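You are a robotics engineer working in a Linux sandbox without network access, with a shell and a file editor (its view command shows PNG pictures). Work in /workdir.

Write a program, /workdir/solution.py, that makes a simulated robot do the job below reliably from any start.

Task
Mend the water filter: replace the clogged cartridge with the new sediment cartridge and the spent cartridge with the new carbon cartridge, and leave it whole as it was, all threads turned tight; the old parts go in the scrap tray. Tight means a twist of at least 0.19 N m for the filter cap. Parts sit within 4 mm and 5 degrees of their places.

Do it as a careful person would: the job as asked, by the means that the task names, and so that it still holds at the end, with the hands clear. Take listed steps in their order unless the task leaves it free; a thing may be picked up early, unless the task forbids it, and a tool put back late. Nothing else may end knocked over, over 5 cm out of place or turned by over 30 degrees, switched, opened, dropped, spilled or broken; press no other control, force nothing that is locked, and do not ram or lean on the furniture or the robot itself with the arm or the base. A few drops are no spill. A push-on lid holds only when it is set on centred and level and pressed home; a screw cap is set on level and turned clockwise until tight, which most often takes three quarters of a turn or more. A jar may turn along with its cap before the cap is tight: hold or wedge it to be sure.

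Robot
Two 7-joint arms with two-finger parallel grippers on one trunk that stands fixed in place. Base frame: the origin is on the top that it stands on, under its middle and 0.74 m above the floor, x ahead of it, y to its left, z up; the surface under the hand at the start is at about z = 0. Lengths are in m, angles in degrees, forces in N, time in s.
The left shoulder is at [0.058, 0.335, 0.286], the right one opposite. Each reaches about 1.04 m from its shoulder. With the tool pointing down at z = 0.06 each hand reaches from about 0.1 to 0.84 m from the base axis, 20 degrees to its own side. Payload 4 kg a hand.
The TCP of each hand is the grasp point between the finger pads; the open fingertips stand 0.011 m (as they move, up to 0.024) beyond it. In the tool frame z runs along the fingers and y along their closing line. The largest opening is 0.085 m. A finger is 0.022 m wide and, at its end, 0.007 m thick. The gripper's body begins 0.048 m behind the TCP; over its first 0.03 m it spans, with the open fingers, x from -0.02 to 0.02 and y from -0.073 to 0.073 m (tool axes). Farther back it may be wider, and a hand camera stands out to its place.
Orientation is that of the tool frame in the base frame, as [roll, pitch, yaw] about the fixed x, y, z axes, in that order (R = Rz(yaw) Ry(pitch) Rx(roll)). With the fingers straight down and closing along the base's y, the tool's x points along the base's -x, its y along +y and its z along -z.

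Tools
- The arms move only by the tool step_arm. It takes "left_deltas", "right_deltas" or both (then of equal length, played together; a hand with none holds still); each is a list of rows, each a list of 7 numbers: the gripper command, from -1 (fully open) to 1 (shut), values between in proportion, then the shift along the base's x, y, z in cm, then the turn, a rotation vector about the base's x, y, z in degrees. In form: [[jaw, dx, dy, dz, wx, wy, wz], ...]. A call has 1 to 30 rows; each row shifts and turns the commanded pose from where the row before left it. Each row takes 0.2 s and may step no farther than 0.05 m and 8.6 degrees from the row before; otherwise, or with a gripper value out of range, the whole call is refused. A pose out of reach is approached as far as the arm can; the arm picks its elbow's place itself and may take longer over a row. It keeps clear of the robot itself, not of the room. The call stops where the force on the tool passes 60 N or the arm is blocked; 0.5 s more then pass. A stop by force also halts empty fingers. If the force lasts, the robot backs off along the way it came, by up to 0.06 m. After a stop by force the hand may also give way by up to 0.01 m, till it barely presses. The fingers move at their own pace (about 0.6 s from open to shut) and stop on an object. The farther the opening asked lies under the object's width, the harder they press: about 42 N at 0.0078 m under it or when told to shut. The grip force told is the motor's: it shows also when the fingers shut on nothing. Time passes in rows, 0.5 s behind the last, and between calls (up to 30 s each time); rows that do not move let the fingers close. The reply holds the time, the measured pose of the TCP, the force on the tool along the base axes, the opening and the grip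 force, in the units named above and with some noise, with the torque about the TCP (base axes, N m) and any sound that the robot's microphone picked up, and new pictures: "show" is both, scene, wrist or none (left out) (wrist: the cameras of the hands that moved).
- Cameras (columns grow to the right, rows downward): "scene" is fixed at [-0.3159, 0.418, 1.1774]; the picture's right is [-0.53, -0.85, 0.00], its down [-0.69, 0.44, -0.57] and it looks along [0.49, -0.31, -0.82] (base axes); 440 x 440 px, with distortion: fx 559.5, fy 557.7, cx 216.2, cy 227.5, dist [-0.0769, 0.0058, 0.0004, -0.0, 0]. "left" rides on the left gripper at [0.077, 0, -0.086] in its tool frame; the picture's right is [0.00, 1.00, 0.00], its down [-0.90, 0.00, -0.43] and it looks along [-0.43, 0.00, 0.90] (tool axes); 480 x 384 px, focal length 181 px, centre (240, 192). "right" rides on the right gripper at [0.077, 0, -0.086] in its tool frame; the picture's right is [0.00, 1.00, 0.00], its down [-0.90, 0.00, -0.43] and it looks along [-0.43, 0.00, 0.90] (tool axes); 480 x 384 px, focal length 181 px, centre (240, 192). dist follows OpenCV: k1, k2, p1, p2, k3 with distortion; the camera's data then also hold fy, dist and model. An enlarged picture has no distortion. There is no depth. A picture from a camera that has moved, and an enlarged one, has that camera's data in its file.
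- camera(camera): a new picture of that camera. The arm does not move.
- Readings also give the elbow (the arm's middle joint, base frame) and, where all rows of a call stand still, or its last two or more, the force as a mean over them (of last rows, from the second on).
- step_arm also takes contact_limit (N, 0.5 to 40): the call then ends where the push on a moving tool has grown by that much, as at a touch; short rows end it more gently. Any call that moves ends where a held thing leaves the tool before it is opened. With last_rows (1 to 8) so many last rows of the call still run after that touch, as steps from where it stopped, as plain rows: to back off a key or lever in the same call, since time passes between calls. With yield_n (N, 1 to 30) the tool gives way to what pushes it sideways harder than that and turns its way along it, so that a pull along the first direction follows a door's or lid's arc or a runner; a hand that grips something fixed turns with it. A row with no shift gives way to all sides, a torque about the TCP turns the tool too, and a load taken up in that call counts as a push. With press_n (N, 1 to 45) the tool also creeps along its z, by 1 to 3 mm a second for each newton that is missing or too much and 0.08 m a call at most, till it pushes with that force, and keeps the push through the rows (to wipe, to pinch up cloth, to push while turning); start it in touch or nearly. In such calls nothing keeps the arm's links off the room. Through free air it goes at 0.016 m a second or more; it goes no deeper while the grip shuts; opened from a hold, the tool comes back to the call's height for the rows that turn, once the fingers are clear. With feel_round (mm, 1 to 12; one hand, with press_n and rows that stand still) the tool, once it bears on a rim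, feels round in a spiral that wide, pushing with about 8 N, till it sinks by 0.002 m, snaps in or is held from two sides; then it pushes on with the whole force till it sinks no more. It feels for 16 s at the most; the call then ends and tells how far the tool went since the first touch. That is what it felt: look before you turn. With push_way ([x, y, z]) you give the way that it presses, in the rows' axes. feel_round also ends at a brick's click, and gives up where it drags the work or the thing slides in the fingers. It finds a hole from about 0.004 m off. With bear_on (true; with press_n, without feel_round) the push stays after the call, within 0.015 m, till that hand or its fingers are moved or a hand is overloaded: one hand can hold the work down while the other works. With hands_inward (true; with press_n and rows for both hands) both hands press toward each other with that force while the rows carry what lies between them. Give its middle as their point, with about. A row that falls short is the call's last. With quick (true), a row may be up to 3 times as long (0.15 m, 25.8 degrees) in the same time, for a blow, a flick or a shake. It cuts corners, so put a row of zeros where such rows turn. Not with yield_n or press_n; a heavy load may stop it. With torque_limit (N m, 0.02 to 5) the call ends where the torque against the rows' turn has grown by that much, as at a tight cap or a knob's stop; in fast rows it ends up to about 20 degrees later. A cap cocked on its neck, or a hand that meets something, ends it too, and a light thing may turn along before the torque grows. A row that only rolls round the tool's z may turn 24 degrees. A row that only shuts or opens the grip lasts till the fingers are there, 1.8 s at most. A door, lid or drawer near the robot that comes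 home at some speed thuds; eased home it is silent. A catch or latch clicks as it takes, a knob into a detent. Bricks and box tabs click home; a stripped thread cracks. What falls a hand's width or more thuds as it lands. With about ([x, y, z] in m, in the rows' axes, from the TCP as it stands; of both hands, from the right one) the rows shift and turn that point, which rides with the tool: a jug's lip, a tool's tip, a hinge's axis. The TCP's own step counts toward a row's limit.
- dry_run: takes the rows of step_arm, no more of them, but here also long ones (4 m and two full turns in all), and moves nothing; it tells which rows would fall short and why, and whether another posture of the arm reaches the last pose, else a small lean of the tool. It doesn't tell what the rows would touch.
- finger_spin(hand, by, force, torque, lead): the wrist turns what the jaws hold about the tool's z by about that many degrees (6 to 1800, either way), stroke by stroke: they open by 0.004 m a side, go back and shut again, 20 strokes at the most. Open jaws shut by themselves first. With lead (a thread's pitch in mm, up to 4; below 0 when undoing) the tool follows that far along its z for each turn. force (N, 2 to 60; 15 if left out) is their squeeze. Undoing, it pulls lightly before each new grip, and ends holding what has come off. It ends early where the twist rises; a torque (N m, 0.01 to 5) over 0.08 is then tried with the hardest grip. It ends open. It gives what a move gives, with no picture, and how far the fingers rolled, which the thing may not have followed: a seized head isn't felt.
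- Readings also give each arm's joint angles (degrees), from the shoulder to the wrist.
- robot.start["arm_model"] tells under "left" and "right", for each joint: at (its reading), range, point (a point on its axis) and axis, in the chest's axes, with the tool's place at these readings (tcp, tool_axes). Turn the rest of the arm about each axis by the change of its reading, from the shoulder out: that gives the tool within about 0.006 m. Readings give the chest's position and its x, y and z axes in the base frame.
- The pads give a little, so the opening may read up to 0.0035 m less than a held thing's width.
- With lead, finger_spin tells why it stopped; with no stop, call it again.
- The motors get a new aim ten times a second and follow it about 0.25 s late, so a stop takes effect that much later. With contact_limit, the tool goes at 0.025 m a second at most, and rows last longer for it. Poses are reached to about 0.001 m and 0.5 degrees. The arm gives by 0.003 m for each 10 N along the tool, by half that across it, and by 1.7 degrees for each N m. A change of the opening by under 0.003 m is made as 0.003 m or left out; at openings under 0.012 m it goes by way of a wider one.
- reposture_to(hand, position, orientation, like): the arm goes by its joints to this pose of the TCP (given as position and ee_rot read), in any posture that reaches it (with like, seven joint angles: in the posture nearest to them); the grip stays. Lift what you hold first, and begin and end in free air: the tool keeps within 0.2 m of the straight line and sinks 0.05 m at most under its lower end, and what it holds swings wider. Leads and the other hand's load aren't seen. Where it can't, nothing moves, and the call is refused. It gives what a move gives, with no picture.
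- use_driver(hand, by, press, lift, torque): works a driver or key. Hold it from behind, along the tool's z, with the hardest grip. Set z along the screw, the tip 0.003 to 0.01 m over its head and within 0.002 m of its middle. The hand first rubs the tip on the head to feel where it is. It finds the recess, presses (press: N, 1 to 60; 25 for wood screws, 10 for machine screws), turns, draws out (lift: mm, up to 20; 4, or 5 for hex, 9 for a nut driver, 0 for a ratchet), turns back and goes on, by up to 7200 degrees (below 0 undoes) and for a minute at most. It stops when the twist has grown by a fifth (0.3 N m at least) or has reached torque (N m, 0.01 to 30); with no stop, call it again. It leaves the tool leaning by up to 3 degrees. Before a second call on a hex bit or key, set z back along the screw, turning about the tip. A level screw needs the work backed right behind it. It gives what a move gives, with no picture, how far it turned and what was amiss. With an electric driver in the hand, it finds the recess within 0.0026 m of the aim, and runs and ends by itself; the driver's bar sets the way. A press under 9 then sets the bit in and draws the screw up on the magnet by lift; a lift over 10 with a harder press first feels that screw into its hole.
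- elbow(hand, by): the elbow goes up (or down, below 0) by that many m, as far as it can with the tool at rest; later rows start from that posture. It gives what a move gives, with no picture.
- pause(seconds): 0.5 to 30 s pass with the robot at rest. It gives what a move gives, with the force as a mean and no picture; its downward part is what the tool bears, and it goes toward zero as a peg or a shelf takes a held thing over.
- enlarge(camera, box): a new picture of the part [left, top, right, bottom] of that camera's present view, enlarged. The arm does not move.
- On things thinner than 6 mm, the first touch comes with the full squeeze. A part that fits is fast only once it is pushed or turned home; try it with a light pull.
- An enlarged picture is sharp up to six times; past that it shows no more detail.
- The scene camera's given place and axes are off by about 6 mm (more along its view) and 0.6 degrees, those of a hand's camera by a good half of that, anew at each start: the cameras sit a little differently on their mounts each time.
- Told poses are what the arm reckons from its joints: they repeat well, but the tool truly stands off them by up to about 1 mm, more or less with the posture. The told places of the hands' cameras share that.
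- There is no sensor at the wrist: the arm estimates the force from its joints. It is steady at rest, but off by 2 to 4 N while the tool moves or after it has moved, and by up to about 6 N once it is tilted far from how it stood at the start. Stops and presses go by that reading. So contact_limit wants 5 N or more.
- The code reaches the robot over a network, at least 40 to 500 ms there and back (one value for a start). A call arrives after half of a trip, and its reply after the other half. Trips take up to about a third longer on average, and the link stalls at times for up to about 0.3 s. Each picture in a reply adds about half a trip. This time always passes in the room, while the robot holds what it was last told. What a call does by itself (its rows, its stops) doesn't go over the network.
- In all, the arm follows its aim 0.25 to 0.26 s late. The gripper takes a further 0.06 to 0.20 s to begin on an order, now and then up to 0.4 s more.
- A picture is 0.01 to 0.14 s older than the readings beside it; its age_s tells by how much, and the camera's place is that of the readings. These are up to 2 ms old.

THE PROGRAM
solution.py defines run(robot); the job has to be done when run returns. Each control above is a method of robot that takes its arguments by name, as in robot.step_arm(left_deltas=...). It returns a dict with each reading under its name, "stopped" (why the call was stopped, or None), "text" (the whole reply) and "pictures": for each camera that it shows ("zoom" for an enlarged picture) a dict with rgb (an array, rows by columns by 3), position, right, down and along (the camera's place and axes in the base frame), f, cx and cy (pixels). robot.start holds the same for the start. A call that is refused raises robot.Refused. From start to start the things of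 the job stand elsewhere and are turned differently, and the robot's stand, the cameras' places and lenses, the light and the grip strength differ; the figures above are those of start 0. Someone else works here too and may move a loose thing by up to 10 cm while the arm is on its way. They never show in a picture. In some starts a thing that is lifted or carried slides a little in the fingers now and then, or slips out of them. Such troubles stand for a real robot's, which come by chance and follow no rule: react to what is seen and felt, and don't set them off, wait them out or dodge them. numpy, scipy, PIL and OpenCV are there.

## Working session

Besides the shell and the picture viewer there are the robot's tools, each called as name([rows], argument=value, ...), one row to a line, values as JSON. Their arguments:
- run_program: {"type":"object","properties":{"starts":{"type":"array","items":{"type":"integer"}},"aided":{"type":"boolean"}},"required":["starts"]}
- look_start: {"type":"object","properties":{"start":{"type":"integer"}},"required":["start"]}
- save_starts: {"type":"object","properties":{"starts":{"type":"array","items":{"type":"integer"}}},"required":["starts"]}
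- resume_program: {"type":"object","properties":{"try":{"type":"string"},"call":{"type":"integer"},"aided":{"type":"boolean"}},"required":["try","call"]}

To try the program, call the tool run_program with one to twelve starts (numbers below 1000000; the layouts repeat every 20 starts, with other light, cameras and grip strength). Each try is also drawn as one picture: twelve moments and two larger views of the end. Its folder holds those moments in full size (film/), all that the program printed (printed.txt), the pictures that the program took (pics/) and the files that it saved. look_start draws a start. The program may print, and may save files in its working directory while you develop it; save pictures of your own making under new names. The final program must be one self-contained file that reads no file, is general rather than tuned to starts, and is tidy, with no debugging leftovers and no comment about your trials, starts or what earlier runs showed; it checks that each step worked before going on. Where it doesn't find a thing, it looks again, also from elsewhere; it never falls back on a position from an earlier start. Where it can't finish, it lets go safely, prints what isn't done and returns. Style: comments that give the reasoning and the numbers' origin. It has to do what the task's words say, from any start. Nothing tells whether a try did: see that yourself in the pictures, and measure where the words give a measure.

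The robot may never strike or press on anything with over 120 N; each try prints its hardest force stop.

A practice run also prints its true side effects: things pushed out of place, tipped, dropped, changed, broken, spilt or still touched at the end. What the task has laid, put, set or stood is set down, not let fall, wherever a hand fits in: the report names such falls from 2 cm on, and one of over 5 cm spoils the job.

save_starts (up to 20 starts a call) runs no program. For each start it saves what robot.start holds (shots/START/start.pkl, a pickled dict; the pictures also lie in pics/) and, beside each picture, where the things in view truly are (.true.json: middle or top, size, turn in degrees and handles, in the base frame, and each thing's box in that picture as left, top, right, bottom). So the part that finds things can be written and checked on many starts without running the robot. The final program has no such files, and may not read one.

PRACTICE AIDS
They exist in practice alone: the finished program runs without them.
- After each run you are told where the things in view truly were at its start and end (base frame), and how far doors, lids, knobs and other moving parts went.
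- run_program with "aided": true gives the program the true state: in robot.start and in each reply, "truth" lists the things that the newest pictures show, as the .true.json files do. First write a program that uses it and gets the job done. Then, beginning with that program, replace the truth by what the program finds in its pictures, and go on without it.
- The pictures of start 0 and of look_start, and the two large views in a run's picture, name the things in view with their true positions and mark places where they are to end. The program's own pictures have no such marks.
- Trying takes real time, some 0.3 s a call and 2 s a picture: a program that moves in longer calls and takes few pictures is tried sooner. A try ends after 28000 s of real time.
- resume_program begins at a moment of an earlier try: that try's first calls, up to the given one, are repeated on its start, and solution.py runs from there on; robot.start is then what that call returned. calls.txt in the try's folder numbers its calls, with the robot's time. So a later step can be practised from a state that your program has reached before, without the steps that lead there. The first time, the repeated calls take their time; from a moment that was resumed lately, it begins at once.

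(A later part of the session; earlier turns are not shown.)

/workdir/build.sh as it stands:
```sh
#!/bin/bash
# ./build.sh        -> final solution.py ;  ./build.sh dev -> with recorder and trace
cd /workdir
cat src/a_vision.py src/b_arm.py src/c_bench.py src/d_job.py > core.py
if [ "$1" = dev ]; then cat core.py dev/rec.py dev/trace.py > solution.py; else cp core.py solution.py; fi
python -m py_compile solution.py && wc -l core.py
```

```bash
cd /workdir && sed -n 380,800p src/d_job.py; cat dev/trace.py dev/inject.py dev/rec.py
```

```text
                # It may yet slide in the fingers, by 25 mm at the most. What holds it up sooner is not the ground.
                if self.lower(arm, centre, 0.03) < 0.027:
                    self.release(arm, centre[2])
                    return
            self.troubled += self.chosen
        raise Trouble(f'there is no free place for the {part.name}')

    def set_aside(self, arm, destinations=None):
        """On the table, best where an arm can take it on to a destination. If none is given, that is where it is."""
        destinations = [arm.aim.position] if destinations is None else destinations
        takers = [other for other in self.arms if serves(other, destinations)] or self.arms

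        def places():
            free = self.bench.free_places(arm.held, destinations[0])
            return free[np.argsort([not any(serves(it, [place]) for it in takers) for place in free], kind='stable')]
        self.set_down(arm, places, 'wood')

    def seat(self, part, number):
        """Puts a cartridge into a housing or a cap onto it."""
        arm = self.fetch(part, [self.bench.housing(number)])
        # How high its middle is to be, what it passes first, and how much higher it may stop: a cartridge that
        # has slid down in the fingers meets its seat early, but a cap 3 mm too high is on the neck's rim.
        height, first, slack = (CAP_SET_ON, SEATED_TOP, 0.003) if part.is_cap else (SEATED, NECK_TOP, 0.015)
        for _ in range(4):
            centre = self.carry(arm, [at_height(self.bench.housing(number), height)])
            wide = self.look(arm)
            if apart(self.bench.housing(number), centre) > 0.01:
                continue
            mouth = ring(at_height(centre, COLLAR_TOP), UP, COLLAR_RADIUS + 0.015, 12)[0]
            zoom = arm.enlarge(wide, np.vstack([part.surround(0.01), mouth]))
            self.check_grip(arm, zoom)
            self.sight_mouth(arm, number, zoom)
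            centre = at_height(self.bench.housing(number), height)
            if self.lower(arm, centre, first + part.half - height + 0.02) < slack:
                self.release(arm, height, number)
                return
            self.troubled += self.chosen
        raise Trouble(f'the {part.name} does not go into its place')

    # Threads

    def reach_to_turn(self, cap, angle):
        """Brings open fingers round a cap, with the wrist ready to turn by this angle. Returns the arm."""
        arms = sorted(self.arms, key=lambda arm: self.effort(arm, cap.centre))
        return self.reach_for(cap, [Way(arm, grasp_pose(cap, tool_axes(arm.heading(cap.centre) - angle / 2)), WIDE_OPEN)
                                    for arm in arms])

    @staticmethod
    def turn_back(arm, cap, angle):
        arm.open_to(just_clear(cap))
        if arm.roll(angle, grasp_pose(cap, arm.aim.axes).position[2] - arm.aim.position[2]):
            raise Trouble(f'the hand cannot turn round the {cap.name}')

    def unscrew(self, cap):
        """Ends with the cap in a hand, which follows the thread's rise so as not to lift the filter."""
        arm = self.reach_to_turn(cap, STROKE)
        housing, rise = cap.housing, PITCH * STROKE / 360
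        for _ in range(8):
            self.squeeze(arm, cap)
            if arm.roll(STROKE, rise):
                raise Trouble(f'the {cap.name} does not turn')
            cap.centre = cap.centre + rise * UP
            if cap.centre[2] > CAP_SET_ON:
                arm.hold(cap)
                if not arm.feel(0.004, limit=7, step=0.002):    # a light pull, half the filter's weight
                    arm.move(raised(arm.aim, 0.045), step=0.01)
                    return arm
                arm.held, cap.housing, cap.centre = None, housing, at_height(cap.centre, CAP_SET_ON)
            self.turn_back(arm, cap, -STROKE)
        raise Trouble(f'the {cap.name} does not come off')

    def screw_down(self, cap):
        """Long strokes under a light press bring it to 100 degrees short of home, short ones from there to tight."""
        arm = self.reach_to_turn(cap, -STROKE)
        left = (cap.centre[2] - CAP_HOME) / PITCH * 360 - 100
        while left > 0:
            angle = min(left, STROKE)
            self.squeeze(arm, cap)
            # The wrist's estimate wanders by 0.25 N m in a fast turn, so the limit is well over that.
            stopped = arm.roll(-angle, press_n=5, torque_limit=0.7)
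            cap.centre, left = cap.centre - PITCH * angle / 360 * UP, 0 if stopped else left - angle
            if left:
                self.turn_back(arm, cap, angle)
        spins = (arm.command('finger_spin', by=300, force=15, torque=TIGHT, lead=1000 * PITCH) for _ in range(4))
        tight = any('rose to the torque' in (reply['stopped'] or '') for reply in spins)
        arm.open_to(WIDE_OPEN)
        arm.move(raised(arm.aim, 0.06))
        # A cap that is cocked on its thread gets tight too, but up to 9 mm too high.
        cap.centre = at_height(cap.centre, CAP_HOME)
        height = self.sight(arm, cap, rise=0.008)
        cap.centre = at_height(cap.centre, np.clip(height, CAP_HOME, CAP_SET_ON))
        if not tight or height > CAP_HOME + 0.004:
            self.take_off(cap)
            raise Trouble(f'the {cap.name} did not get both tight and home')

    # The steps. Each goes on from whatever state it finds.

    def survey(self):
        bench = self.bench
        for arm in self.arms:
            bench.update(View(self.robot.start['pictures'][arm.side], arm.mount, arm.opening))
        self.look_round(bench.fixtures + bench.new)
        for thing in [bench.filter, bench.tray] + bench.new:
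            self.locate(thing, None)

    def calibrate(self, arm):
        """The camera's told place is off by more than the parts' play. Seen from three sides and two heights, a
        closed cap has to stay in one place, and that gives the camera's true one."""
        bench = self.bench
        self.locate(bench.filter, bench.filter.pose)
        cap = min(bench.caps, key=lambda cap: (not serves(arm, [cap.centre]), apart(cap.centre, arm.shoulder)))
        arm.mount, sightings = np.zeros(6), []
        for turned, height in ((100, 0.33), (-20, 0.21), (-140, 0.21)):
            self.travel(arm, Pose(at_height(cap.centre, height), tool_axes(arm.heading(cap.centre) + turned)))
            wide = self.look(arm)
            wide.cover(ROBOT, 0)
            bench.fix_housing(cap.housing, cap.search(wide, *cap.nearby(0.03, 0.004))[1])
            zoom = arm.enlarge(wide, cap.surround(0.015))
            quality, centre, _ = zoom.fit(cap.outline, *cap.nearby(0.008, 0.001, 0.012), (0.004, 0.004, 0.006))
            if quality < GOOD_FIT:
                bench.filter.lost = True
                raise Trouble(f'the {cap.name} is not where it was')
            sightings.append((zoom, centre))
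        arm.mount, place = camera_mount(sightings)
        bench.fix_housing(cap.housing, place)

    def take_off(self, cap):
        self.find(cap)
        if cap.housing is not None:
            self.set_aside(self.unscrew(cap))

    def tell_apart(self):
        """The clogged cartridge is brown and the spent one olive: the redder top is the clogged one's."""
        redness = []
        for part in self.bench.old:
            self.find(part)
            view = self.hover(part, self.grasps(part, self.bench.tray_places())).arm.view()
            top = ring(at_height(part.centre, SEATED_TOP), UP, (HOLE_RADIUS + CARTRIDGE_RADIUS) / 2, 24)[0]
            redness.append(np.median(view.sample(view.tints, view.project(top))[0][:, 0]))
        if abs(redness[0] - redness[1]) < 0.1:      # they differ by about 0.26
            raise Trouble('the old cartridges look alike')
        if redness[0] < redness[1]:
            clogged, spent = self.bench.old
            clogged.housing, spent.housing, clogged.centre, spent.centre = 1, 0, spent.centre, clogged.centre
            self.homes.reverse()

    def scrap(self, part):
        bench = self.bench
        self.locate(bench.tray, bench.tray.pose)
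        self.find(part)
        if part.housing is not None or not bench.in_tray(part.centre):
            arm = self.fetch(part, bench.tray_places())
            try:
                self.set_down(arm, bench.tray_places, 'red')
            except Trouble:
                bench.tray.lost = True      # it may have been moved
                raise

    def put_in(self, part):
        number = self.homes[self.bench.new.index(part)]
        self.find(part)
        if part.housing != number:
            self.seat(part, number)

    def put_on(self, cap):
        self.find(cap)
        if cap.centre[2] > CAP_SET_ON - 0.001:      # it has dropped onto a housing, maybe askew
            self.take_off(cap)
        if cap.housing is None:
            self.seat(cap, self.bench.caps.index(cap))
        self.screw_down(cap)

    def inspect(self):
        """The old cartridges are the only loose things left, and so the only ones that may have gone astray."""
        for part in self.bench.old:
            part.measured = False
            self.scrap(part)

    def clear_away(self):
        for arm in self.arms:
            self.park(arm)

    def steps(self):
        bench = self.bench
        return [('find the things', self.survey),
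                *((f'calibrate the {arm.side} camera', partial(self.calibrate, arm)) for arm in self.arms[::-1]),
                *((f'measure the {part.name}', partial(self.find, part)) for part in bench.new),
                *((f'take off the {cap.name}', partial(self.take_off, cap)) for cap in bench.caps),
                ('tell the old cartridges apart', self.tell_apart),
                *((f'scrap the {part.name}', partial(self.scrap, part)) for part in bench.old),
                *((f'put in the {part.name}', partial(self.put_in, part)) for part in bench.new),
                *((f'screw on the {cap.name}', partial(self.put_on, cap)) for cap in bench.caps),
                ('check the scrap tray', self.inspect),
                ('take the hands away', self.clear_away)]

    def back_off(self):
        """After trouble: ends with both hands empty, open and over the things."""
        for arm in self.arms:
            if arm.held:
                self.set_aside(arm)
            elif not arm.parked:
                self.withdraw(arm)

    def let_go(self):
        """Where there is no better place for a held part, it is put on whatever is under it."""
        for arm in self.arms:
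            if arm.held:
                arm.feel(FINGER_REACH - arm.aim.position[2], step=0.005)
                arm.held = None
        self.back_off()

    def attempt(self, name, step, tries=10):
        for count in range(tries):
            try:
                if count:
                    self.back_off()
                step()
                return True
            except (Trouble, self.robot.Refused) as trouble:
                print(f'Trying to {name}: {trouble}.')
                self.troubled += self.chosen
        return False


def camera_mount(sightings):
    """The camera's shift and turn, and the cap's place, that best explain where views without them saw a closed cap."""
    def misses(numbers):
        # The mount is off by about 4 mm and 0.4 degrees. A fit is good to 0.4 mm across its view and 1.5 mm along it.
        result = [numbers[:6] / np.repeat([0.004, 0.4], 3)]
        for view, centre in sightings:
            seen = (centre - view.eye) @ view.axes
            told = (at_height(numbers[6:], CAP_HOME) - view.eye) @ view.axes
            miss = (told - numbers[:3]) @ turn(numbers[3:6]) - seen
            along = dot(miss, unit(seen))
            result += [(miss - along * unit(seen)) / 0.0004, along / 0.0015]
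        return np.concatenate(result)

    best = least_squares(misses, np.append(np.zeros(6), sightings[-1][1][:2]), x_scale='jac')
    if best.cost > 15:      # half the sum of squares; it is about 4 if nothing has moved
        raise Trouble('the filter has moved between the pictures')
    return best.x[:6], best.x[6:]


def run(robot):
    job = Job(robot)
    steps = job.steps()
    for done, (name, step) in enumerate(steps):
        if not job.attempt(name, step):
            if not job.attempt('put down what is held', job.back_off, 2):
                with suppress(Trouble, robot.Refused):
                    job.let_go()
            job.attempt('take the hands away', job.clear_away, 2)
            print('Not done: ' + ', '.join(name for name, _ in steps[done:]) + '.')
            return
    print('The filter is mended.')

# ---- development only
import time as _time, traceback as _tb
np.set_printoptions(precision=4, suppress=True, linewidth=200)
_run = run
_T = open('trace.txt', 'w') if __name__ != 'offline' else None
def _log(*a):
    print(*a, file=_T); _T.flush()
def _mm(v): return np.round(np.asarray(v) * 1000, 1).tolist()
def _truth(rec, part):
    name = 'filter cap' if part.is_cap else part.name
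    ts = [t for t in (rec.truth or []) if t['name'] == name and 'centre' in t]
    if not ts or part.centre is None: return ''
    t = min(ts, key=lambda t: np.linalg.norm(np.array(t['centre']) - part.centre))
    return 'err %s tilt %s' % (_mm(part.centre - t['centre']), t.get('tilt'))
def run(robot):
    rec = Rec(robot); rec.truth = robot.start.get('truth')
    def now(): return '%6.1f #%d' % (rec.last['time_s'], rec.n)
    put = rec.put
    def put2(r, name):
        put(r, name)
        if r.get('truth') and name == 'camera': rec.truth = r['truth']
        if name not in ('camera', 'enlarge'):
            ex = {k: r[k] for k in ('heard', 'fingers rolled') if k in r}
            s = rec.side
            _log(now(), '    ', name, s[0], r[s + '_position'], r[s + '_ee_rot'], 'F', r[s + '_wrist_force'], 'Tz', r[s + '_ft_torque'][2], 'op', r[s + '_opening'], np.round(r[s + '_joint angles']).astype(int).tolist(), (r['stopped'] or '')[:150], ex or '')
            if 'heard' in r: print(now(), 'heard', r['heard'])
    rec.put = put2
    def wrap(cls, name, show=None):
        f = getattr(cls, name)
        if isinstance(cls.__dict__[name], staticmethod): f = (lambda h: lambda self, *a, **k: h(*a, **k))(f)
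        def g(self, *a, **k):
            desc = ' '.join(getattr(x, 'name', None) or getattr(x, 'side', None) or '' for x in a)
            if cls is Job: _log(now(), name, desc); rec.tag = name + ' ' + desc
            r = f(self, *a, **k)
            if show: _log(now(), '  ->', name, desc, show(self, r, *a))
            return r
        setattr(cls, name, g)
    for n in 'park look_round examine hover reach_for pick carry release set_down seat unscrew screw_down back_off tell_apart'.split(): wrap(Job, n)
    wrap(Job, 'calibrate', lambda s, r, arm: arm.mount * [1000, 1000, 1000, 1, 1, 1])
    wrap(Job, 'sight', lambda s, r, arm, p: '%s z %.1f %s' % (_mm(p.centre), r * 1000, _truth(rec, p)))
    wrap(Bench, 'examine', lambda s, r, p, *a: 'LOST' if p.lost else '%s %s %s' % (_mm(p.centre), p.axis, _truth(rec, p)))
    wrap(Job, 'check_grip', lambda s, r, arm, z: '%s %s %s' % (_mm(arm.grip[0]), arm.grip[1], _truth(rec, arm.held)))
    wrap(Job, 'sight_mouth', lambda s, r, arm, n, z: _mm(s.bench.housing(n)))
    wrap(Job, 'lower', lambda s, r, *a: _mm(r))
    wrap(View, 'fit', lambda s, r, *a: 'q %.2f %s %s' % (r[0], _mm(r[1]), r[2]))
    upd = Bench.update
    def update(self, view, held=()):
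        things = self.fixtures + self.parts
        def state(t): return (t.lost, None if getattr(t, 'pose', getattr(t, 'centre', None)) is None else tuple(getattr(t, 'pose', getattr(t, 'centre', None))))
        before = [state(t) for t in things]; t0 = _time.process_time(); upd(self, view, held)
        for t, b in zip(things, before):
            if state(t) != b and getattr(t, 'housing', None) is None:
                _log(now(), '  TRACK', t.name, np.array(b[1]) if b[1] else None, '->', np.array(state(t)[1]), (t.axis, _truth(rec, t)) if isinstance(t, Part) else '', 'cpu %.1f' % (_time.process_time() - t0))
    Bench.update = update
    for n in ('follow', 'command'):
        def mk(f):
            def g(self, *a, **k):
                rec.side = self.side
                return f(self, *a, **k)
            return g
        setattr(Arm, n, mk(getattr(Arm, n)))
    att = Job.attempt
    def attempt(self, name, step, *a):
        _log(now(), '=====', name)
        def step2():
            try: step()
            except Trouble as t: _log(now(), '!!!!! TROUBLE', t); print(now(), end=' '); raise
        return att(self, name, step2, *a)
    Job.attempt = attempt
    try: _run(rec)
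    except Exception: print(_tb.format_exc()[-1500:])
    print('end', now())

# ---- development only: makes held parts slip out
import random as _random
def inject(robot, job, chance, most=99):
    """chance(part) = probability per second of holding"""
    step = robot.step_arm; state = dict(n=0)
    def step_arm(**kw):
        for arm in job.arms:
            rows = kw.get(arm.side + '_deltas')
            if rows and arm.held and state['n'] < most and 'press_n' not in kw:
                rows = [list(r) for r in rows]; z = arm.aim.position[2]
                for i in range(len(rows)):
                    if _random.random() < chance(arm.held) * 0.2:
                        rows += [[1, 0, 0, 0, 0, 0, 0]] * 0
                        for r in rows[i:]: r[0] = 1 - 2 * (2 * arm.held.radius + 0.005) / WIDE_OPEN
                        state['n'] += 1
                        print('INJECT', arm.held.name, np.round(arm.aim.position + np.sum([r[1:4] for r in rows[:i + 2]], 0) / 100, 2))
                        _log('INJECT', arm.held.name)
                        r = step(**{**kw, arm.side + '_deltas': rows})
                        if not r['stopped']: step(**{arm.side + '_deltas': [[rows[-1][0], 0, 0, 0, 0, 0, 0]] * 2})
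                        r2 = step(**{arm.side + '_deltas': [[1, 0, 0, 0, 0, 0, 0]] * 2})
                        r2 = dict(r2); r2['stopped'] = r['stopped']
                        return r2
        return step(**kw)
    robot.step_arm = step_arm
    return state
import pickle as _pk, cv2 as _cv
class Rec:
    """development only: logs every picture with truth and readings"""
    def __init__(s,robot):
        s.r=robot; s.start=robot.start; s.Refused=robot.Refused; s.tag='start'; s.n=0; s.last=robot.start
        s.f=open('log.pkl','wb'); s.put(robot.start,'start')
    def put(s,r,name):
        if 'left_position' in r: s.last=r
        for k,p in r.get('pictures',{}).items():
            q=dict(p); q['rgb']=None; 
            q['png']=_cv.imencode('.webp',p['rgb'][...,::-1],[_cv.IMWRITE_WEBP_QUALITY,101])[1]
            _pk.dump(dict(n=s.n,tag=s.tag,cam=k if k!='zoom' else s.cam,zoom=k=='zoom',pic=q,truth=r.get('truth'),read={a:b for a,b in s.last.items() if a not in('pictures','text','truth','arm_model')}),s.f)
        s.f.flush()
    def __getattr__(s,name):
        def f(**kw):
            s.cam=kw.get('camera'); r=getattr(s.r,name)(**kw); s.n+=1; s.put(r,name); return r
        return f
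```

```bash
cd /workdir && ./build.sh dev
```

```text
1555 core.py
```

run_program(starts=[0,1,2,3,4,5,6,7,8,9], aided=true)

```text
start 0: the program ran to its end; ended at 273 s after 140 calls; force stops 0; side effects: filter cap b is still touched; picture: runs/016_start0/film.png
truly, at the start (base frame, m): sediment cartridge middle [0.251, 0.265, 0.063], turned 91.0 degrees; carbon cartridge middle [0.332, 0.221, 0.063], turned 120.0 degrees; filter cap middle [0.255, 0.058, 0.146], turned -90.0 degrees; filter cap middle [0.255, -0.058, 0.146], turned -90.0 degrees; clogged cartridge middle [0.255, 0.058, 0.101], turned -90.0 degrees; spent cartridge middle [0.255, -0.058, 0.101], turned -90.0 degrees; scrap tray top [0.245, -0.29, 0.004], turned -90.0 degrees; leaflet middle [0.545, 0.035, 0.133], turned -85.0 degrees; water filter middle [0.283, 0.009, 0.068], turned -90.0 degrees; scrap tray middle [0.245, -0.29, 0.018], turned -90.0 degrees
truly, at the end (base frame, m): sediment cartridge middle [0.251, 0.265, 0.063], turned 91.0 degrees; carbon cartridge middle [0.332, 0.221, 0.063], turned 120.0 degrees; filter cap middle [0.381, 0.321, 0.023], turned -130.0 degrees; filter cap middle [0.321, 0.636, 0.291], turned -71.0 degrees; clogged cartridge middle [0.255, 0.059, 0.101], turned -91.0 degrees; spent cartridge middle [0.254, -0.057, 0.101], turned -91.0 degrees; scrap tray top [0.245, -0.29, 0.004], turned -90.0 degrees
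 239.8 #110 Trying to take off the second cap: the left arm did not reach its goal.
Trying to take off the second cap: the left arm did not reach its goal.
Trying to take off the second cap: the left arm did not reach its goal.
Trying to take off the second cap: the left arm did not reach its goal.
Trying to take off the second cap: the left arm did not reach its goal.
Trying to take off the second cap: the left arm did not reach its goal.
Trying to take off the second cap: the left arm did not reach its goal.
Trying to take off the second cap: the left arm did not reach its goal.
Trying to take off the second cap: the left arm did not reach its goal.
Trying to take off the second cap: the left arm did not reach its goal.
 257.4 #130 Trying to put down what is held: the left arm did not reach its goal.
Trying to put down what is held: the left arm did not reach its goal.
 271.0 #138 Trying to take the hands away: the left arm did not reach its goal.
Trying to take the hands away: the left arm did not reach its goal.
Not done: take off the second cap, tell the old cartridges apart, scrap the clogged cartridge, scrap the spent cartridge, put in the sediment cartridge, put in the carbon cartridge, screw on the first cap, screw on the second cap, check the scrap tray, take the hands away.
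end  272.7 #140

start 1: the program ran to its end; ended at 806 s after 474 calls; force stops 0; side effects: none; picture: runs/016_start1/film.png
truly, at the start (base frame, m): sediment cartridge middle [0.237, 0.006, 0.063], turned -35.0 degrees; carbon cartridge middle [0.59, 0.193, 0.063], turned 39.0 degrees; filter cap middle [0.355, 0.008, 0.146], turned -90.0 degrees; filter cap middle [0.355, -0.108, 0.146], turned -90.0 degrees; clogged cartridge middle [0.355, 0.008, 0.101], turned -90.0 degrees; spent cartridge middle [0.355, -0.108, 0.101], turned -90.0 degrees; scrap tray top [0.345, -0.34, 0.004], turned -90.0 degrees; leaflet middle [0.588, -0.146, 0.133], turned -90.0 degrees; scrap tray middle [0.345, -0.34, 0.018], turned -90.0 degrees; water filter middle [0.383, -0.041, 0.068], turned -90.0 degrees
truly, at the end (base frame, m): sediment cartridge middle [0.356, 0.008, 0.101], turned -49.0 degrees; carbon cartridge middle [0.354, -0.107, 0.101], turned -2.0 degrees; filter cap middle [0.354, 0.008, 0.146], turned -40.0 degrees; filter cap middle [0.354, -0.108, 0.146], turned -158.0 degrees; clogged cartridge middle [0.399, -0.384, 0.067], turned -151.0 degrees; spent cartridge middle [0.391, -0.295, 0.067], turned -117.0 degrees; scrap tray top [0.345, -0.34, 0.004], turned -90.0 degrees
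 418.3 #254 Trying to screw on the first cap: the housing is not where it was.
 456.4 #284 Trying to screw on the first cap: the housing is not where it was.
 499.7 #314 Trying to screw on the first cap: the housing is not where it was.
 649.9 #395 Trying to screw on the second cap: the housing is not where it was.
The filter is mended.
end  806.4 #474

start 2: the program ran to its end; ended at 1480 s after 765 calls; force stops 0; side effects: none; picture: runs/016_start2/film.png
truly, at the start (base frame, m): sediment cartridge middle [0.172, 0.135, 0.063], turned 153.0 degrees; carbon cartridge middle [0.34, 0.276, 0.063], turned 113.0 degrees; filter cap middle [0.305, 0.108, 0.146], turned -90.0 degrees; filter cap middle [0.305, -0.008, 0.146], turned -90.0 degrees; clogged cartridge middle [0.305, 0.108, 0.101], turned -90.0 degrees; spent cartridge middle [0.305, -0.008, 0.101], turned -90.0 degrees; scrap tray top [0.295, -0.24, 0.004], turned -90.0 degrees; leaflet middle [0.597, 0.15, 0.133], turned -90.0 degrees; water filter middle [0.333, 0.059, 0.068], turned -90.0 degrees; scrap tray middle [0.295, -0.24, 0.018], turned -90.0 degrees
truly, at the end (base frame, m): sediment cartridge middle [0.306, 0.109, 0.101], turned -168.0 degrees; carbon cartridge middle [0.304, -0.008, 0.101], turned 93.0 degrees; filter cap middle [0.307, 0.108, 0.146], turned -148.0 degrees; filter cap middle [0.305, -0.008, 0.146], turned -111.0 degrees; clogged cartridge middle [0.341, -0.283, 0.067], turned -140.0 degrees; spent cartridge middle [0.34, -0.194, 0.067], turned -119.0 degrees
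 384.2 #195 Trying to put in the sediment cartridge: the housing is not where it was.
 470.0 #248 Trying to put in the carbon cartridge: the housing is not where it was.
 516.0 #277 Trying to put in the carbon cartridge: the housing is not where it was.
 561.8 #306 Trying to put in the carbon cartridge: the housing is not where it was.
 606.4 #332 heard thud
 606.4 #332 Trying to put in the carbon cartridge: the carbon cartridge slipped out of the fingers.
 779.9 #426 Trying to screw on the first cap: the housing is not where it was.
 827.8 #455 Trying to screw on the first cap: the housing is not where it was.
 874.2 #483 Trying to screw on the first cap: the housing is not where it was.
1055.4 #566 Trying to screw on the second cap: the housing is not where it was.
1123.4 #598 Trying to screw on the second cap: the housing is not where it was.
1184.2 #628 Trying to screw on the second cap: the housing is not where it was.
1237.2 #658 Trying to screw on the second cap: the housing is not where it was.
1291.0 #688 Trying to screw on the second cap: the housing is not where it was.
The filter is mended.
end 1479.8 #765

start 3: the program ran to its end; ended at 670 s after 373 calls; force stops 0; side effects: none; picture: runs/016_start3/film.png
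truly, at the start (base frame, m): sediment cartridge middle [0.195, 0.134, 0.063], turned -111.0 degrees; carbon cartridge middle [0.334, 0.245, 0.063], turned 86.0 degrees; filter cap middle [0.305, 0.108, 0.146], turned -90.0 degrees; filter cap middle [0.305, -0.008, 0.146], turned -90.0 degrees; clogged cartridge middle [0.305, 0.108, 0.101], turned -90.0 degrees; spent cartridge middle [0.305, -0.008, 0.101], turned -90.0 degrees; scrap tray top [0.295, -0.24, 0.004], turned -90.0 degrees; water filter middle [0.333, 0.059, 0.068], turned -90.0 degrees; leaflet middle [0.582, 0.057, 0.133], turned -98.0 degrees; scrap tray middle [0.295, -0.24, 0.018], turned -90.0 degrees
truly, at the end (base frame, m): sediment cartridge middle [0.305, 0.108, 0.101], turned -99.0 degrees; carbon cartridge middle [0.305, -0.008, 0.101], turned 48.0 degrees; filter cap middle [0.304, 0.108, 0.146], turned 170.0 degrees; filter cap middle [0.304, -0.008, 0.146], turned -160.0 degrees; clogged cartridge middle [0.341, -0.284, 0.067], turned -141.0 degrees; spent cartridge middle [0.341, -0.195, 0.067], turned -118.0 degrees
 509.9 #296 Trying to screw on the second cap: the housing is not where it was.
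The filter is mended.
end  670.2 #373

start 4: the program ran to its end; ended at 288 s after 148 calls; force stops 0; side effects: none; picture: runs/016_start4/film.png
truly, at the start (base frame, m): sediment cartridge middle [0.137, 0.199, 0.063], turned 95.0 degrees; carbon cartridge middle [0.139, 0.006, 0.063], turned 102.0 degrees; filter cap middle [0.255, 0.008, 0.146], turned -90.0 degrees; filter cap middle [0.255, -0.108, 0.146], turned -90.0 degrees; clogged cartridge middle [0.255, 0.008, 0.101], turned -90.0 degrees; spent cartridge middle [0.255, -0.108, 0.101], turned -90.0 degrees; scrap tray top [0.245, -0.34, 0.004], turned -90.0 degrees; leaflet middle [0.517, -0.089, 0.133], turned -92.0 degrees; scrap tray middle [0.245, -0.34, 0.018], turned -90.0 degrees; water filter middle [0.283, -0.041, 0.068], turned -90.0 degrees
truly, at the end (base frame, m): sediment cartridge middle [0.137, 0.199, 0.063], turned 95.0 degrees; carbon cartridge middle [0.139, 0.006, 0.063], turned 102.0 degrees; filter cap middle [0.32, 0.16, 0.023], turned -157.0 degrees; filter cap middle [0.44, 0.221, 0.023], turned -133.0 degrees; clogged cartridge middle [0.255, 0.008, 0.101], turned -90.0 degrees; spent cartridge middle [0.255, -0.108, 0.101], turned -90.0 degrees; scrap tray top [0.245, -0.34, 0.004], turned -90.0 degrees
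 256.1 #115 Trying to tell the old cartridges apart: the left arm did not reach its goal.
 259.0 #118 Trying to tell the old cartridges apart: the left arm did not reach its goal.
 261.9 #121 Trying to tell the old cartridges apart: the left arm did not reach its goal.
 264.8 #124 Trying to tell the old cartridges apart: the left arm did not reach its goal.
 267.6 #127 Trying to tell the old cartridges apart: the left arm did not reach its goal.
 270.6 #130 Trying to tell the old cartridges apart: the left arm did not reach its goal.
 273.4 #133 Trying to tell the old cartridges apart: the left arm did not reach its goal.
 276.3 #136 Trying to tell the old cartridges apart: the left arm did not reach its goal.
 279.3 #139 Trying to tell the old cartridges apart: the left arm did not reach its goal.
 282.1 #142 Trying to tell the old cartridges apart: the left arm did not reach its goal.
 284.9 #145 Trying to take the hands away: the left arm did not reach its goal.
 287.8 #148 Trying to take the hands away: the left arm did not reach its goal.
Not done: tell the old cartridges apart, scrap the clogged cartridge, scrap the spent cartridge, put in the sediment cartridge, put in the carbon cartridge, screw on the first cap, screw on the second cap, check the scrap tray, take the hands away.
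end  287.8 #148

start 5: the program ran to its end; ended at 807 s after 409 calls; force stops 0; side effects: none; picture: runs/016_start5/film.png
truly, at the start (base frame, m): sediment cartridge middle [0.393, 0.311, 0.063], turned 78.0 degrees; carbon cartridge middle [0.218, 0.269, 0.063], turned 137.0 degrees; filter cap middle [0.255, 0.058, 0.146], turned -90.0 degrees; filter cap middle [0.255, -0.058, 0.146], turned -90.0 degrees; clogged cartridge middle [0.255, 0.058, 0.101], turned -90.0 degrees; spent cartridge middle [0.255, -0.058, 0.101], turned -90.0 degrees; scrap tray top [0.245, -0.29, 0.004], turned -90.0 degrees; leaflet middle [0.534, -0.041, 0.133], turned -99.0 degrees; water filter middle [0.283, 0.009, 0.068], turned -90.0 degrees; scrap tray middle [0.245, -0.29, 0.018], turned -90.0 degrees
truly, at the end (base frame, m): sediment cartridge middle [0.257, 0.057, 0.101], turned 27.0 degrees; carbon cartridge middle [0.255, -0.058, 0.101], turned 96.0 degrees; filter cap middle [0.256, 0.058, 0.146], turned -58.0 degrees; filter cap middle [0.255, -0.058, 0.146], turned -163.0 degrees; clogged cartridge middle [0.295, -0.341, 0.067], turned -155.0 degrees; spent cartridge middle [0.295, -0.251, 0.067], turned -125.0 degrees; scrap tray top [0.245, -0.29, 0.004], turned -90.0 degrees
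 443.8 #246 Trying to screw on the first cap: the housing is not where it was.
 637.6 #333 Trying to screw on the second cap: the housing is not where it was.
The filter is mended.
end  806.7 #409

start 6: the program ran to its end; ended at 267 s after 143 calls; force stops 0; side effects: filter cap b is still touched; picture: runs/016_start6/film.png
truly, at the start (base frame, m): sediment cartridge middle [0.193, 0.145, 0.063], turned -26.0 degrees; carbon cartridge middle [0.348, 0.16, 0.063], turned 59.0 degrees; filter cap middle [0.305, 0.008, 0.146], turned -90.0 degrees; filter cap middle [0.305, -0.108, 0.146], turned -90.0 degrees; clogged cartridge middle [0.305, 0.008, 0.101], turned -90.0 degrees; spent cartridge middle [0.305, -0.108, 0.101], turned -90.0 degrees; scrap tray top [0.295, -0.34, 0.004], turned -90.0 degrees; scrap tray middle [0.295, -0.34, 0.018], turned -90.0 degrees; leaflet middle [0.582, -0.045, 0.133], turned -96.0 degrees; water filter middle [0.333, -0.041, 0.068], turned -90.0 degrees
truly, at the end (base frame, m): sediment cartridge middle [0.193, 0.145, 0.063], turned -26.0 degrees; carbon cartridge middle [0.348, 0.16, 0.063], turned 59.0 degrees; filter cap middle [0.399, 0.259, 0.023], turned -142.0 degrees; filter cap middle [0.326, 0.635, 0.282], turned -74.0 degrees; clogged cartridge middle [0.305, 0.008, 0.101], turned -90.0 degrees; spent cartridge middle [0.305, -0.108, 0.101], turned -90.0 degrees; scrap tray top [0.295, -0.34, 0.004], turned -90.0 degrees
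 235.2 #113 Trying to take off the second cap: the left arm did not reach its goal.
Trying to take off the second cap: the left arm did not reach its goal.
Trying to take off the second cap: the left arm did not reach its goal.
Trying to take off the second cap: the left arm did not reach its goal.
Trying to take off the second cap: the left arm did not reach its goal.
Trying to take off the second cap: the left arm did not reach its goal.
Trying to take off the second cap: the left arm did not reach its goal.
Trying to take off the second cap: the left arm did not reach its goal.
Trying to take off the second cap: the left arm did not reach its goal.
Trying to take off the second cap: the left arm did not reach its goal.
 251.7 #133 Trying to put down what is held: the left arm did not reach its goal.
Trying to put down what is held: the left arm did not reach its goal.
 265.4 #141 Trying to take the hands away: the left arm did not reach its goal.
Trying to take the hands away: the left arm did not reach its goal.
Not done: take off the second cap, tell the old cartridges apart, scrap the clogged cartridge, scrap the spent cartridge, put in the sediment cartridge, put in the carbon cartridge, screw on the first cap, screw on the second cap, check the scrap tray, take the hands away.
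end  267.1 #143

start 7: the program ran to its end; ended at 719 s after 379 calls; force stops 0; side effects: none; picture: runs/016_start7/film.png
truly, at the start (base frame, m): sediment cartridge middle [0.355, 0.278, 0.063], turned 58.0 degrees; carbon cartridge middle [0.282, 0.237, 0.063], turned -127.0 degrees; filter cap middle [0.355, 0.108, 0.146], turned -90.0 degrees; filter cap middle [0.355, -0.008, 0.146], turned -90.0 degrees; clogged cartridge middle [0.355, 0.108, 0.101], turned -90.0 degrees; spent cartridge middle [0.355, -0.008, 0.101], turned -90.0 degrees; scrap tray top [0.345, -0.24, 0.004], turned -90.0 degrees; water filter middle [0.383, 0.059, 0.068], turned -90.0 degrees; leaflet middle [0.619, 0.077, 0.133], turned -98.0 degrees; scrap tray middle [0.345, -0.24, 0.018], turned -90.0 degrees
truly, at the end (base frame, m): sediment cartridge middle [0.355, 0.108, 0.101], turned 31.0 degrees; carbon cartridge middle [0.356, -0.008, 0.101], turned -152.0 degrees; filter cap middle [0.354, 0.108, 0.146], turned 177.0 degrees; filter cap middle [0.355, -0.008, 0.146], turned -124.0 degrees; clogged cartridge middle [0.391, -0.284, 0.067], turned -137.0 degrees; spent cartridge middle [0.391, -0.195, 0.067], turned -114.0 degrees
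Trying to take off the first cap: it found no way there; nothing moved.
 168.4 #83 Trying to take off the second cap: the left arm did not reach its goal.
 556.2 #302 Trying to screw on the second cap: the housing is not where it was.
The filter is mended.
end  718.8 #378

start 8: the program ran to its end; ended at 619 s after 343 calls; force stops 0; side effects: none; picture: runs/016_start8/film.png
truly, at the start (base frame, m): sediment cartridge middle [0.235, 0.088, 0.063], turned 22.0 degrees; carbon cartridge middle [0.191, 0.275, 0.063], turned -90.0 degrees; filter cap middle [0.355, 0.058, 0.146], turned -90.0 degrees; filter cap middle [0.355, -0.058, 0.146], turned -90.0 degrees; clogged cartridge middle [0.355, 0.058, 0.101], turned -90.0 degrees; spent cartridge middle [0.355, -0.058, 0.101], turned -90.0 degrees; scrap tray top [0.345, -0.29, 0.004], turned -90.0 degrees; scrap tray middle [0.345, -0.29, 0.018], turned -90.0 degrees; water filter middle [0.383, 0.009, 0.068], turned -90.0 degrees; leaflet middle [0.625, 0.13, 0.133], turned -100.0 degrees
truly, at the end (base frame, m): sediment cartridge middle [0.355, 0.059, 0.101], turned 7.0 degrees; carbon cartridge middle [0.354, -0.058, 0.101], turned -119.0 degrees; filter cap middle [0.355, 0.058, 0.146], turned 175.0 degrees; filter cap middle [0.355, -0.058, 0.146], turned 177.0 degrees; clogged cartridge middle [0.391, -0.335, 0.067], turned -143.0 degrees; spent cartridge middle [0.391, -0.246, 0.067], turned -118.0 degrees; scrap tray top [0.345, -0.29, 0.004], turned -90.0 degrees
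The filter is mended.
end  619.2 #343

start 9: the program ran to its end; ended at 270 s after 137 calls; force stops 0; side effects: filter cap b is still touched; picture: runs/016_start9/film.png
truly, at the start (base frame, m): sediment cartridge middle [0.251, 0.253, 0.063], turned 156.0 degrees; carbon cartridge middle [0.118, 0.112, 0.063], turned -140.0 degrees; filter cap middle [0.305, 0.108, 0.146], turned -90.0 degrees; filter cap middle [0.305, -0.008, 0.146], turned -90.0 degrees; clogged cartridge middle [0.305, 0.108, 0.101], turned -90.0 degrees; spent cartridge middle [0.305, -0.008, 0.101], turned -90.0 degrees; scrap tray top [0.295, -0.24, 0.004], turned -90.0 degrees; leaflet middle [0.56, 0.031, 0.133], turned -82.0 degrees; water filter middle [0.333, 0.059, 0.068], turned -90.0 degrees; scrap tray middle [0.295, -0.24, 0.018], turned -90.0 degrees
truly, at the end (base frame, m): sediment cartridge middle [0.251, 0.253, 0.063], turned 156.0 degrees; carbon cartridge middle [0.118, 0.112, 0.063], turned -140.0 degrees; filter cap middle [0.361, 0.281, 0.023], turned -90.0 degrees; filter cap middle [0.322, 0.636, 0.278], turned -80.0 degrees; clogged cartridge middle [0.305, 0.108, 0.101], turned -90.0 degrees; spent cartridge middle [0.305, -0.008, 0.101], turned -90.0 degrees; scrap tray top [0.295, -0.24, 0.004], turned -90.0 degrees
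 234.4 #107 Trying to take off the second cap: the left arm did not reach its goal.
Trying to take off the second cap: the left arm did not reach its goal.
Trying to take off the second cap: the left arm did not reach its goal.
Trying to take off the second cap: the left arm did not reach its goal.
Trying to take off the second cap: the left arm did not reach its goal.
Trying to take off the second cap: the left arm did not reach its goal.
Trying to take off the second cap: the left arm did not reach its goal.
Trying to take off the second cap: the left arm did not reach its goal.
Trying to take off the second cap: the left arm did not reach its goal.
Trying to take off the second cap: the left arm did not reach its goal.
 254.2 #127 Trying to put down what is held: the left arm did not reach its goal.
Trying to put down what is held: the left arm did not reach its goal.
 268.1 #135 Trying to take the hands away: the left arm did not reach its goal.
Trying to take the hands away: the left arm did not reach its goal.
Not done: take off the second cap, tell the old cartridges apart, scrap the clogged cartridge, scrap the spent cartridge, put in the sediment cartridge, put in the carbon cartridge, screw on the first cap, screw on the second cap, check the scrap tray, take the hands away.
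end  270.0 #137
```

```bash
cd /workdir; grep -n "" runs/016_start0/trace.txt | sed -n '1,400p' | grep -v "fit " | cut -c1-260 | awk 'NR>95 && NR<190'
```

```text
110: 145.2 #68 park right
111: 146.4 #69      step_arm l [0.2548, 0.0587, 0.2404] [-179.9, -0.1, 86.0] F [-2.4, 1.8, -2.7] Tz -0.12 op 0.0575 [-68, -40, -81, 109, -40, 81, -89]  
112: 149.6 #70      step_arm l [0.3451, 0.3222, 0.2397] [179.8, -0.1, -2.8] F [-1.9, 0.0, 0.1] Tz -0.06 op 0.0575 [-115, -8, -105, 117, -9, 61, 17]  
113: 149.6 #72 check_grip left 
116: 149.6 #72   -> check_grip left  [0.2, 0.0, 5.8] [-0.0017 -0.     -1.    ] err [-0.7, -0.8, -0.1] tilt 0
117: 149.6 #72 lower left  
118: 152.8 #73      step_arm l [0.3803, 0.3204, 0.2394] [179.8, -0.1, -2.7] F [-3.5, 2.5, -0.5] Tz -0.05 op 0.0575 [-124, -16, -109, 112, -17, 64, 25]  
119: 155.0 #74      step_arm l [0.3794, 0.3205, 0.0589] [179.8, -0.1, -2.7] F [-2.1, 0.8, 0.4] Tz -0.01 op 0.0575 [-148, -35, -133, 128, -47, 36, 54]  
120: 158.1 #75      step_arm l [0.379, 0.3205, 0.0287] [179.9, -0.1, -2.7] F [-2.7, -0.6, 2.1] Tz 0.0 op 0.0575 [-152, -39, -138, 130, -54, 31, 60] stopped in row 13 (left hand): the force on the tool changed by as much as was asked; the commanded pose now lie
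121: 158.1 #75   -> lower left   -0.1
122: 158.1 #75 release left 
123: 159.2 #76      step_arm l [0.3791, 0.3205, 0.0286] [179.9, -0.1, -2.7] F [-2.2, -0.5, 1.4] Tz -0.02 op 0.0724 [-152, -39, -138, 130, -54, 31, 60]  
124: 161.6 #77      step_arm l [0.3803, 0.3205, 0.2399] [179.9, -0.1, -2.7] F [-1.0, -0.1, -1.4] Tz -0.03 op 0.0724 [-123, -16, -108, 112, -17, 64, 25]  
125: 162.6 #78      step_arm l [0.3802, 0.3205, 0.2398] [179.9, -0.1, -2.7] F [-0.1, -0.4, -1.9] Tz -0.03 op 0.0853 [-124, -16, -108, 112, -17, 64, 25]  
126: 162.6 #78 examine first cap
127: 162.6 #78 park right
128: 163.6 #79      step_arm l [0.3794, 0.3211, 0.2399] [179.9, -0.1, -2.7] F [-2.5, 1.4, -1.0] Tz -0.04 op 0.0853 [-123, -16, -108, 112, -17, 64, 25]  
134: 163.6 #81   -> examine first cap   [380.4, 320.3, 23.0] [0. 0. 1.] err [-0.6, -0.7, 0.0] tilt 0
135: 163.6 #81 ===== take off the second cap
136: 163.6 #81 unscrew second cap
137: 163.6 #81 reach_for second cap 
138: 163.6 #81 hover second cap 
139: 163.6 #81 park right
140: 173.1 #82      step_arm l [0.255, -0.0579, 0.2396] [179.9, -0.2, 155.2] F [-0.4, 1.6, -0.7] Tz 0.03 op 0.0853 [-101, -22, -154, 93, -11, 67, 155]  
141: 174.1 #83      step_arm l [0.2556, -0.0576, 0.2116] [179.9, -0.2, 155.4] F [-1.7, 1.2, -0.6] Tz -0.03 op 0.0853 [-101, -24, -153, 96, -12, 63, 156]  
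142: 174.1 #83 sight left second cap
144: 174.1 #85   -> sight left second cap [253.4, -57.3, 146.0] z 146.0 err [-0.6, -0.3, 0.0] tilt 0
145: 175.9 #86      step_arm l [0.2556, -0.0576, 0.2118] [179.9, -0.2, 155.3] F [-1.5, 1.4, -0.4] Tz -0.03 op 0.0853 [-101, -24, -153, 96, -12, 63, 156]  
146: 176.9 #87      step_arm l [0.2531, -0.0573, 0.2117] [179.9, -0.2, 155.3] F [-2.3, 0.0, 0.8] Tz -0.03 op 0.0853 [-101, -24, -153, 96, -12, 62, 156]  
147: 179.9 #88      step_arm l [0.2534, -0.0562, 0.1511] [179.9, -0.3, 155.3] F [-2.0, 1.3, 0.6] Tz 0.15 op 0.0853 [-103, -29, -155, 102, -15, 53, 158]  
148: 179.9 #88 sight left second cap
150: 179.9 #90   -> sight left second cap [253.2, -57.2, 146.0] z 146.1 err [-0.8, -0.2, 0.0] tilt 0
151: 182.7 #91      step_arm l [0.2529, -0.0574, 0.1522] [-179.9, -0.2, 155.3] F [-4.0, -1.3, 1.2] Tz 0.2 op 0.0581 [-103, -29, -155, 102, -15, 53, 158]  
152: 188.2 #92      step_arm l [0.253, -0.0574, 0.1543] [-179.8, -0.1, 77.7] F [-3.6, -0.4, 0.8] Tz 0.07 op 0.0581 [-76, -47, -105, 101, -48, 72, -94]  
153: 189.2 #93      step_arm l [0.2538, -0.0567, 0.1543] [-179.8, -0.2, 77.6] F [-3.0, 0.8, -1.1] Tz -0.02 op 0.0728 [-76, -47, -105, 101, -48, 72, -94]  
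154: 194.2 #94      step_arm l [0.2534, -0.057, 0.1541] [-180.0, -0.4, 155.5] F [-1.6, -0.2, -2.5] Tz 0.14 op 0.0728 [-117, -27, -176, 102, -3, 52, 147]  
155: 195.9 #95      step_arm l [0.2533, -0.0574, 0.1543] [-179.9, -0.4, 155.4] F [-4.2, -1.6, -1.4] Tz 0.17 op 0.0571 [-117, -27, -176, 102, -3, 51, 147]  
156: 201.2 #96      step_arm l [0.2529, -0.0579, 0.1565] [-179.9, -0.3, 77.8] F [-3.5, -2.3, -1.4] Tz 0.04 op 0.0571 [-76, -47, -105, 100, -48, 72, -95]  
157: 202.2 #97      step_arm l [0.2535, -0.0568, 0.1566] [-179.9, -0.3, 77.4] F [-2.8, -0.4, 0.3] Tz 0.01 op 0.0721 [-76, -47, -105, 101, -48, 72, -94]  
158: 207.2 #98      step_arm l [0.253, -0.0568, 0.1563] [-179.7, -0.2, 155.3] F [-0.3, -0.2, 0.1] Tz 0.1 op 0.0721 [-117, -26, -175, 102, -3, 51, 148]  
159: 208.8 #99      step_arm l [0.2529, -0.0571, 0.1566] [-179.6, -0.1, 155.3] F [-0.5, -2.6, -0.3] Tz 0.08 op 0.0581 [-117, -26, -175, 102, -3, 51, 148]  
160: 214.1 #100      step_arm l [0.2531, -0.0574, 0.159] [-179.7, -0.1, 77.4] F [-1.5, -1.8, -0.8] Tz 0.18 op 0.0581 [-76, -47, -105, 100, -48, 72, -94]  
161: 215.3 #101      step_arm l [0.2535, -0.057, 0.1589] [-179.7, -0.1, 77.5] F [-0.6, 0.6, 0.6] Tz 0.14 op 0.0728 [-76, -47, -105, 100, -48, 72, -94]  
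162: 220.4 #102      step_arm l [0.2533, -0.0569, 0.159] [180.0, 0.0, 155.4] F [-1.8, 1.0, -1.6] Tz -0.08 op 0.0728 [-116, -26, -175, 102, -3, 52, 147]  
163: 222.1 #103      step_arm l [0.253, -0.0573, 0.1593] [-179.8, 0.0, 155.6] F [-3.1, -0.7, -0.4] Tz -0.1 op 0.0575 [-116, -26, -175, 102, -3, 52, 147]  
164: 227.4 #104      step_arm l [0.2533, -0.0572, 0.1613] [179.9, -0.1, 77.4] F [-3.0, -0.4, -2.0] Tz -0.03 op 0.0575 [-76, -46, -105, 100, -47, 72, -95]  
165: 228.4 #105      step_arm l [0.253, -0.0572, 0.1654] [179.9, -0.2, 77.3] F [-0.3, 0.5, -0.9] Tz -0.07 op 0.0575 [-75, -46, -104, 100, -47, 73, -95]  
166: 230.3 #106      step_arm l [0.2535, -0.0567, 0.2108] [179.9, -0.2, 77.3] F [-0.7, 1.5, -0.2] Tz 0.01 op 0.0575 [-74, -43, -101, 96, -43, 78, -97]  
167: 230.3 #106 set_down left  
168: 230.3 #106 carry left 
169: 230.3 #106 park right
170: 231.5 #107      step_arm l [0.2537, -0.0566, 0.2405] [179.9, -0.2, 77.3] F [0.0, -0.4, -1.0] Tz 0.09 op 0.0575 [-73, -41, -100, 93, -40, 82, -100]  
171: 235.7 #108      step_arm l [0.465, 0.3404, 0.2401] [-179.9, -0.5, 0.7] F [-1.0, -0.5, 0.4] Tz 0.06 op 0.0575 [-144, -25, -123, 98, -23, 68, 27]  
172: 235.7 #108 park left
173: 239.0 #109      step_arm l [0.3473, 0.6117, 0.3586] [-179.9, -0.7, 43.3] F [-0.7, 1.2, -0.8] Tz -0.02 op 0.0575 [-176, -35, -87, 82, -36, 97, 40]  
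174: 239.8 #110      step_arm l [0.3464, 0.6128, 0.3599] [-179.8, -1.1, 43.3] F [-1.1, 0.3, -0.9] Tz -0.02 op 0.0575 [-175, -35, -86, 82, -36, 98, 41]  
175: 239.8 #110 !!!!! TROUBLE the left arm did not reach its goal
176: 239.8 #110 back_off 
177: 239.8 #110 set_down left  
178: 239.8 #110 carry left 
179: 239.8 #110 park left
180: 240.7 #111      step_arm l [0.3439, 0.6145, 0.3608] [-179.8, -1.1, 43.8] F [-0.8, -0.4, -1.9] Tz 0.04 op 0.0575 [-176, -35, -86, 82, -36, 98, 41]  
181: 241.5 #112      step_arm l [0.341, 0.6153, 0.3622] [-179.3, -1.3, 44.5] F [-2.5, -0.3, 0.2] Tz -0.03 op 0.0575 [-175, -33, -88, 82, -34, 96, 38]  
182: 241.5 #112 back_off 
183: 241.5 #112 set_down left  
184: 241.5 #112 carry left 
185: 241.5 #112 park left
186: 242.4 #113      step_arm l [0.34, 0.6158, 0.3627] [-179.3, -1.3, 44.5] F [-1.7, 0.6, 0.1] Tz 0.01 op 0.0575 [-175, -33, -88, 82, -34, 96, 39]  
187: 243.3 #114      step_arm l [0.3391, 0.6167, 0.3638] [-179.3, -1.7, 45.0] F [-2.1, -0.6, 1.4] Tz -0.01 op 0.0575 [-175, -36, -83, 83, -37, 98, 42]  
188: 243.3 #114 back_off 
189: 243.3 #114 set_down left  
190: 243.3 #114 carry left 
191: 243.3 #114 park left
192: 244.3 #115      step_arm l [0.3377, 0.6186, 0.365] [-179.2, -1.8, 45.0] F [-1.6, -0.6, -0.3] Tz 0.01 op 0.0575 [-175, -32, -89, 82, -33, 95, 37]  
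193: 245.1 #116      step_arm l [0.3371, 0.6191, 0.3663] [-179.2, -1.8, 45.0] F [-0.5, -0.6, 0.9] Tz -0.02 op 0.0575 [-176, -32, -89, 82, -33, 95, 37]  
194: 245.1 #116 back_off 
195: 245.1 #116 set_down left  
196: 245.1 #116 carry left 
197: 245.1 #116 park left
198: 246.0 #117      step_arm l [0.3372, 0.6208, 0.3675] [-179.1, -2.0, 45.4] F [-1.5, 1.5, -0.7] Tz -0.05 op 0.0575 [-176, -32, -89, 82, -33, 95, 37]  
199: 246.8 #118      step_arm l [0.3351, 0.6212, 0.3683] [-179.2, -2.0, 45.4] F [-1.4, -0.5, -1.8] Tz 0.04 op 0.0575 [-176, -30, -91, 82, -31, 94, 36]  
200: 246.8 #118 back_off 
201: 246.8 #118 set_down left  
202: 246.8 #118 carry left 
203: 246.8 #118 park left
204: 247.7 #119      step_arm l [0.3341, 0.6219, 0.3689] [-179.1, -2.0, 45.9] F [-2.0, 0.4, -1.2] Tz 0.11 op 0.0575 [-176, -31, -90, 82, -32, 95, 36]  
205: 248.5 #120      step_arm l [0.3318, 0.6227, 0.3696] [-178.5, -2.4, 46.4] F [-3.3, 1.6, -2.2] Tz 0.08 op 0.0575 [-175, -30, -90, 82, -31, 94, 35]  
206: 248.5 #120 back_off 
207: 248.5 #120 set_down left  
208: 248.5 #120 carry left 
209: 248.5 #120 park left
210: 249.5 #121      step_arm l [0.3317, 0.6226, 0.3706] [-178.5, -2.4, 46.4] F [-1.6, 1.6, -1.3] Tz 0.04 op 0.0575 [-175, -30, -90, 82, -30, 94, 35]  
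211: 250.3 #122      step_arm l [0.3314, 0.6239, 0.3716] [-178.5, -2.4, 46.3] F [-2.4, 0.0, 1.1] Tz 0.0 op 0.0575 [-175, -30, -90, 82, -30, 94, 35]  
212: 250.3 #122 back_off 
```

```bash
cd /workdir && ls runs/016_start0 && tail -5 runs/016_start0/calls.txt | cut -c1-600
```

```text
calls.txt
film
film.png
log.pkl
pics
printed.txt
solution.py
trace.txt
136 269.2 s step_arm
137 270.2 s step_arm
138 271.0 s step_arm
139 271.9 s step_arm
140 272.7 s step_arm
```

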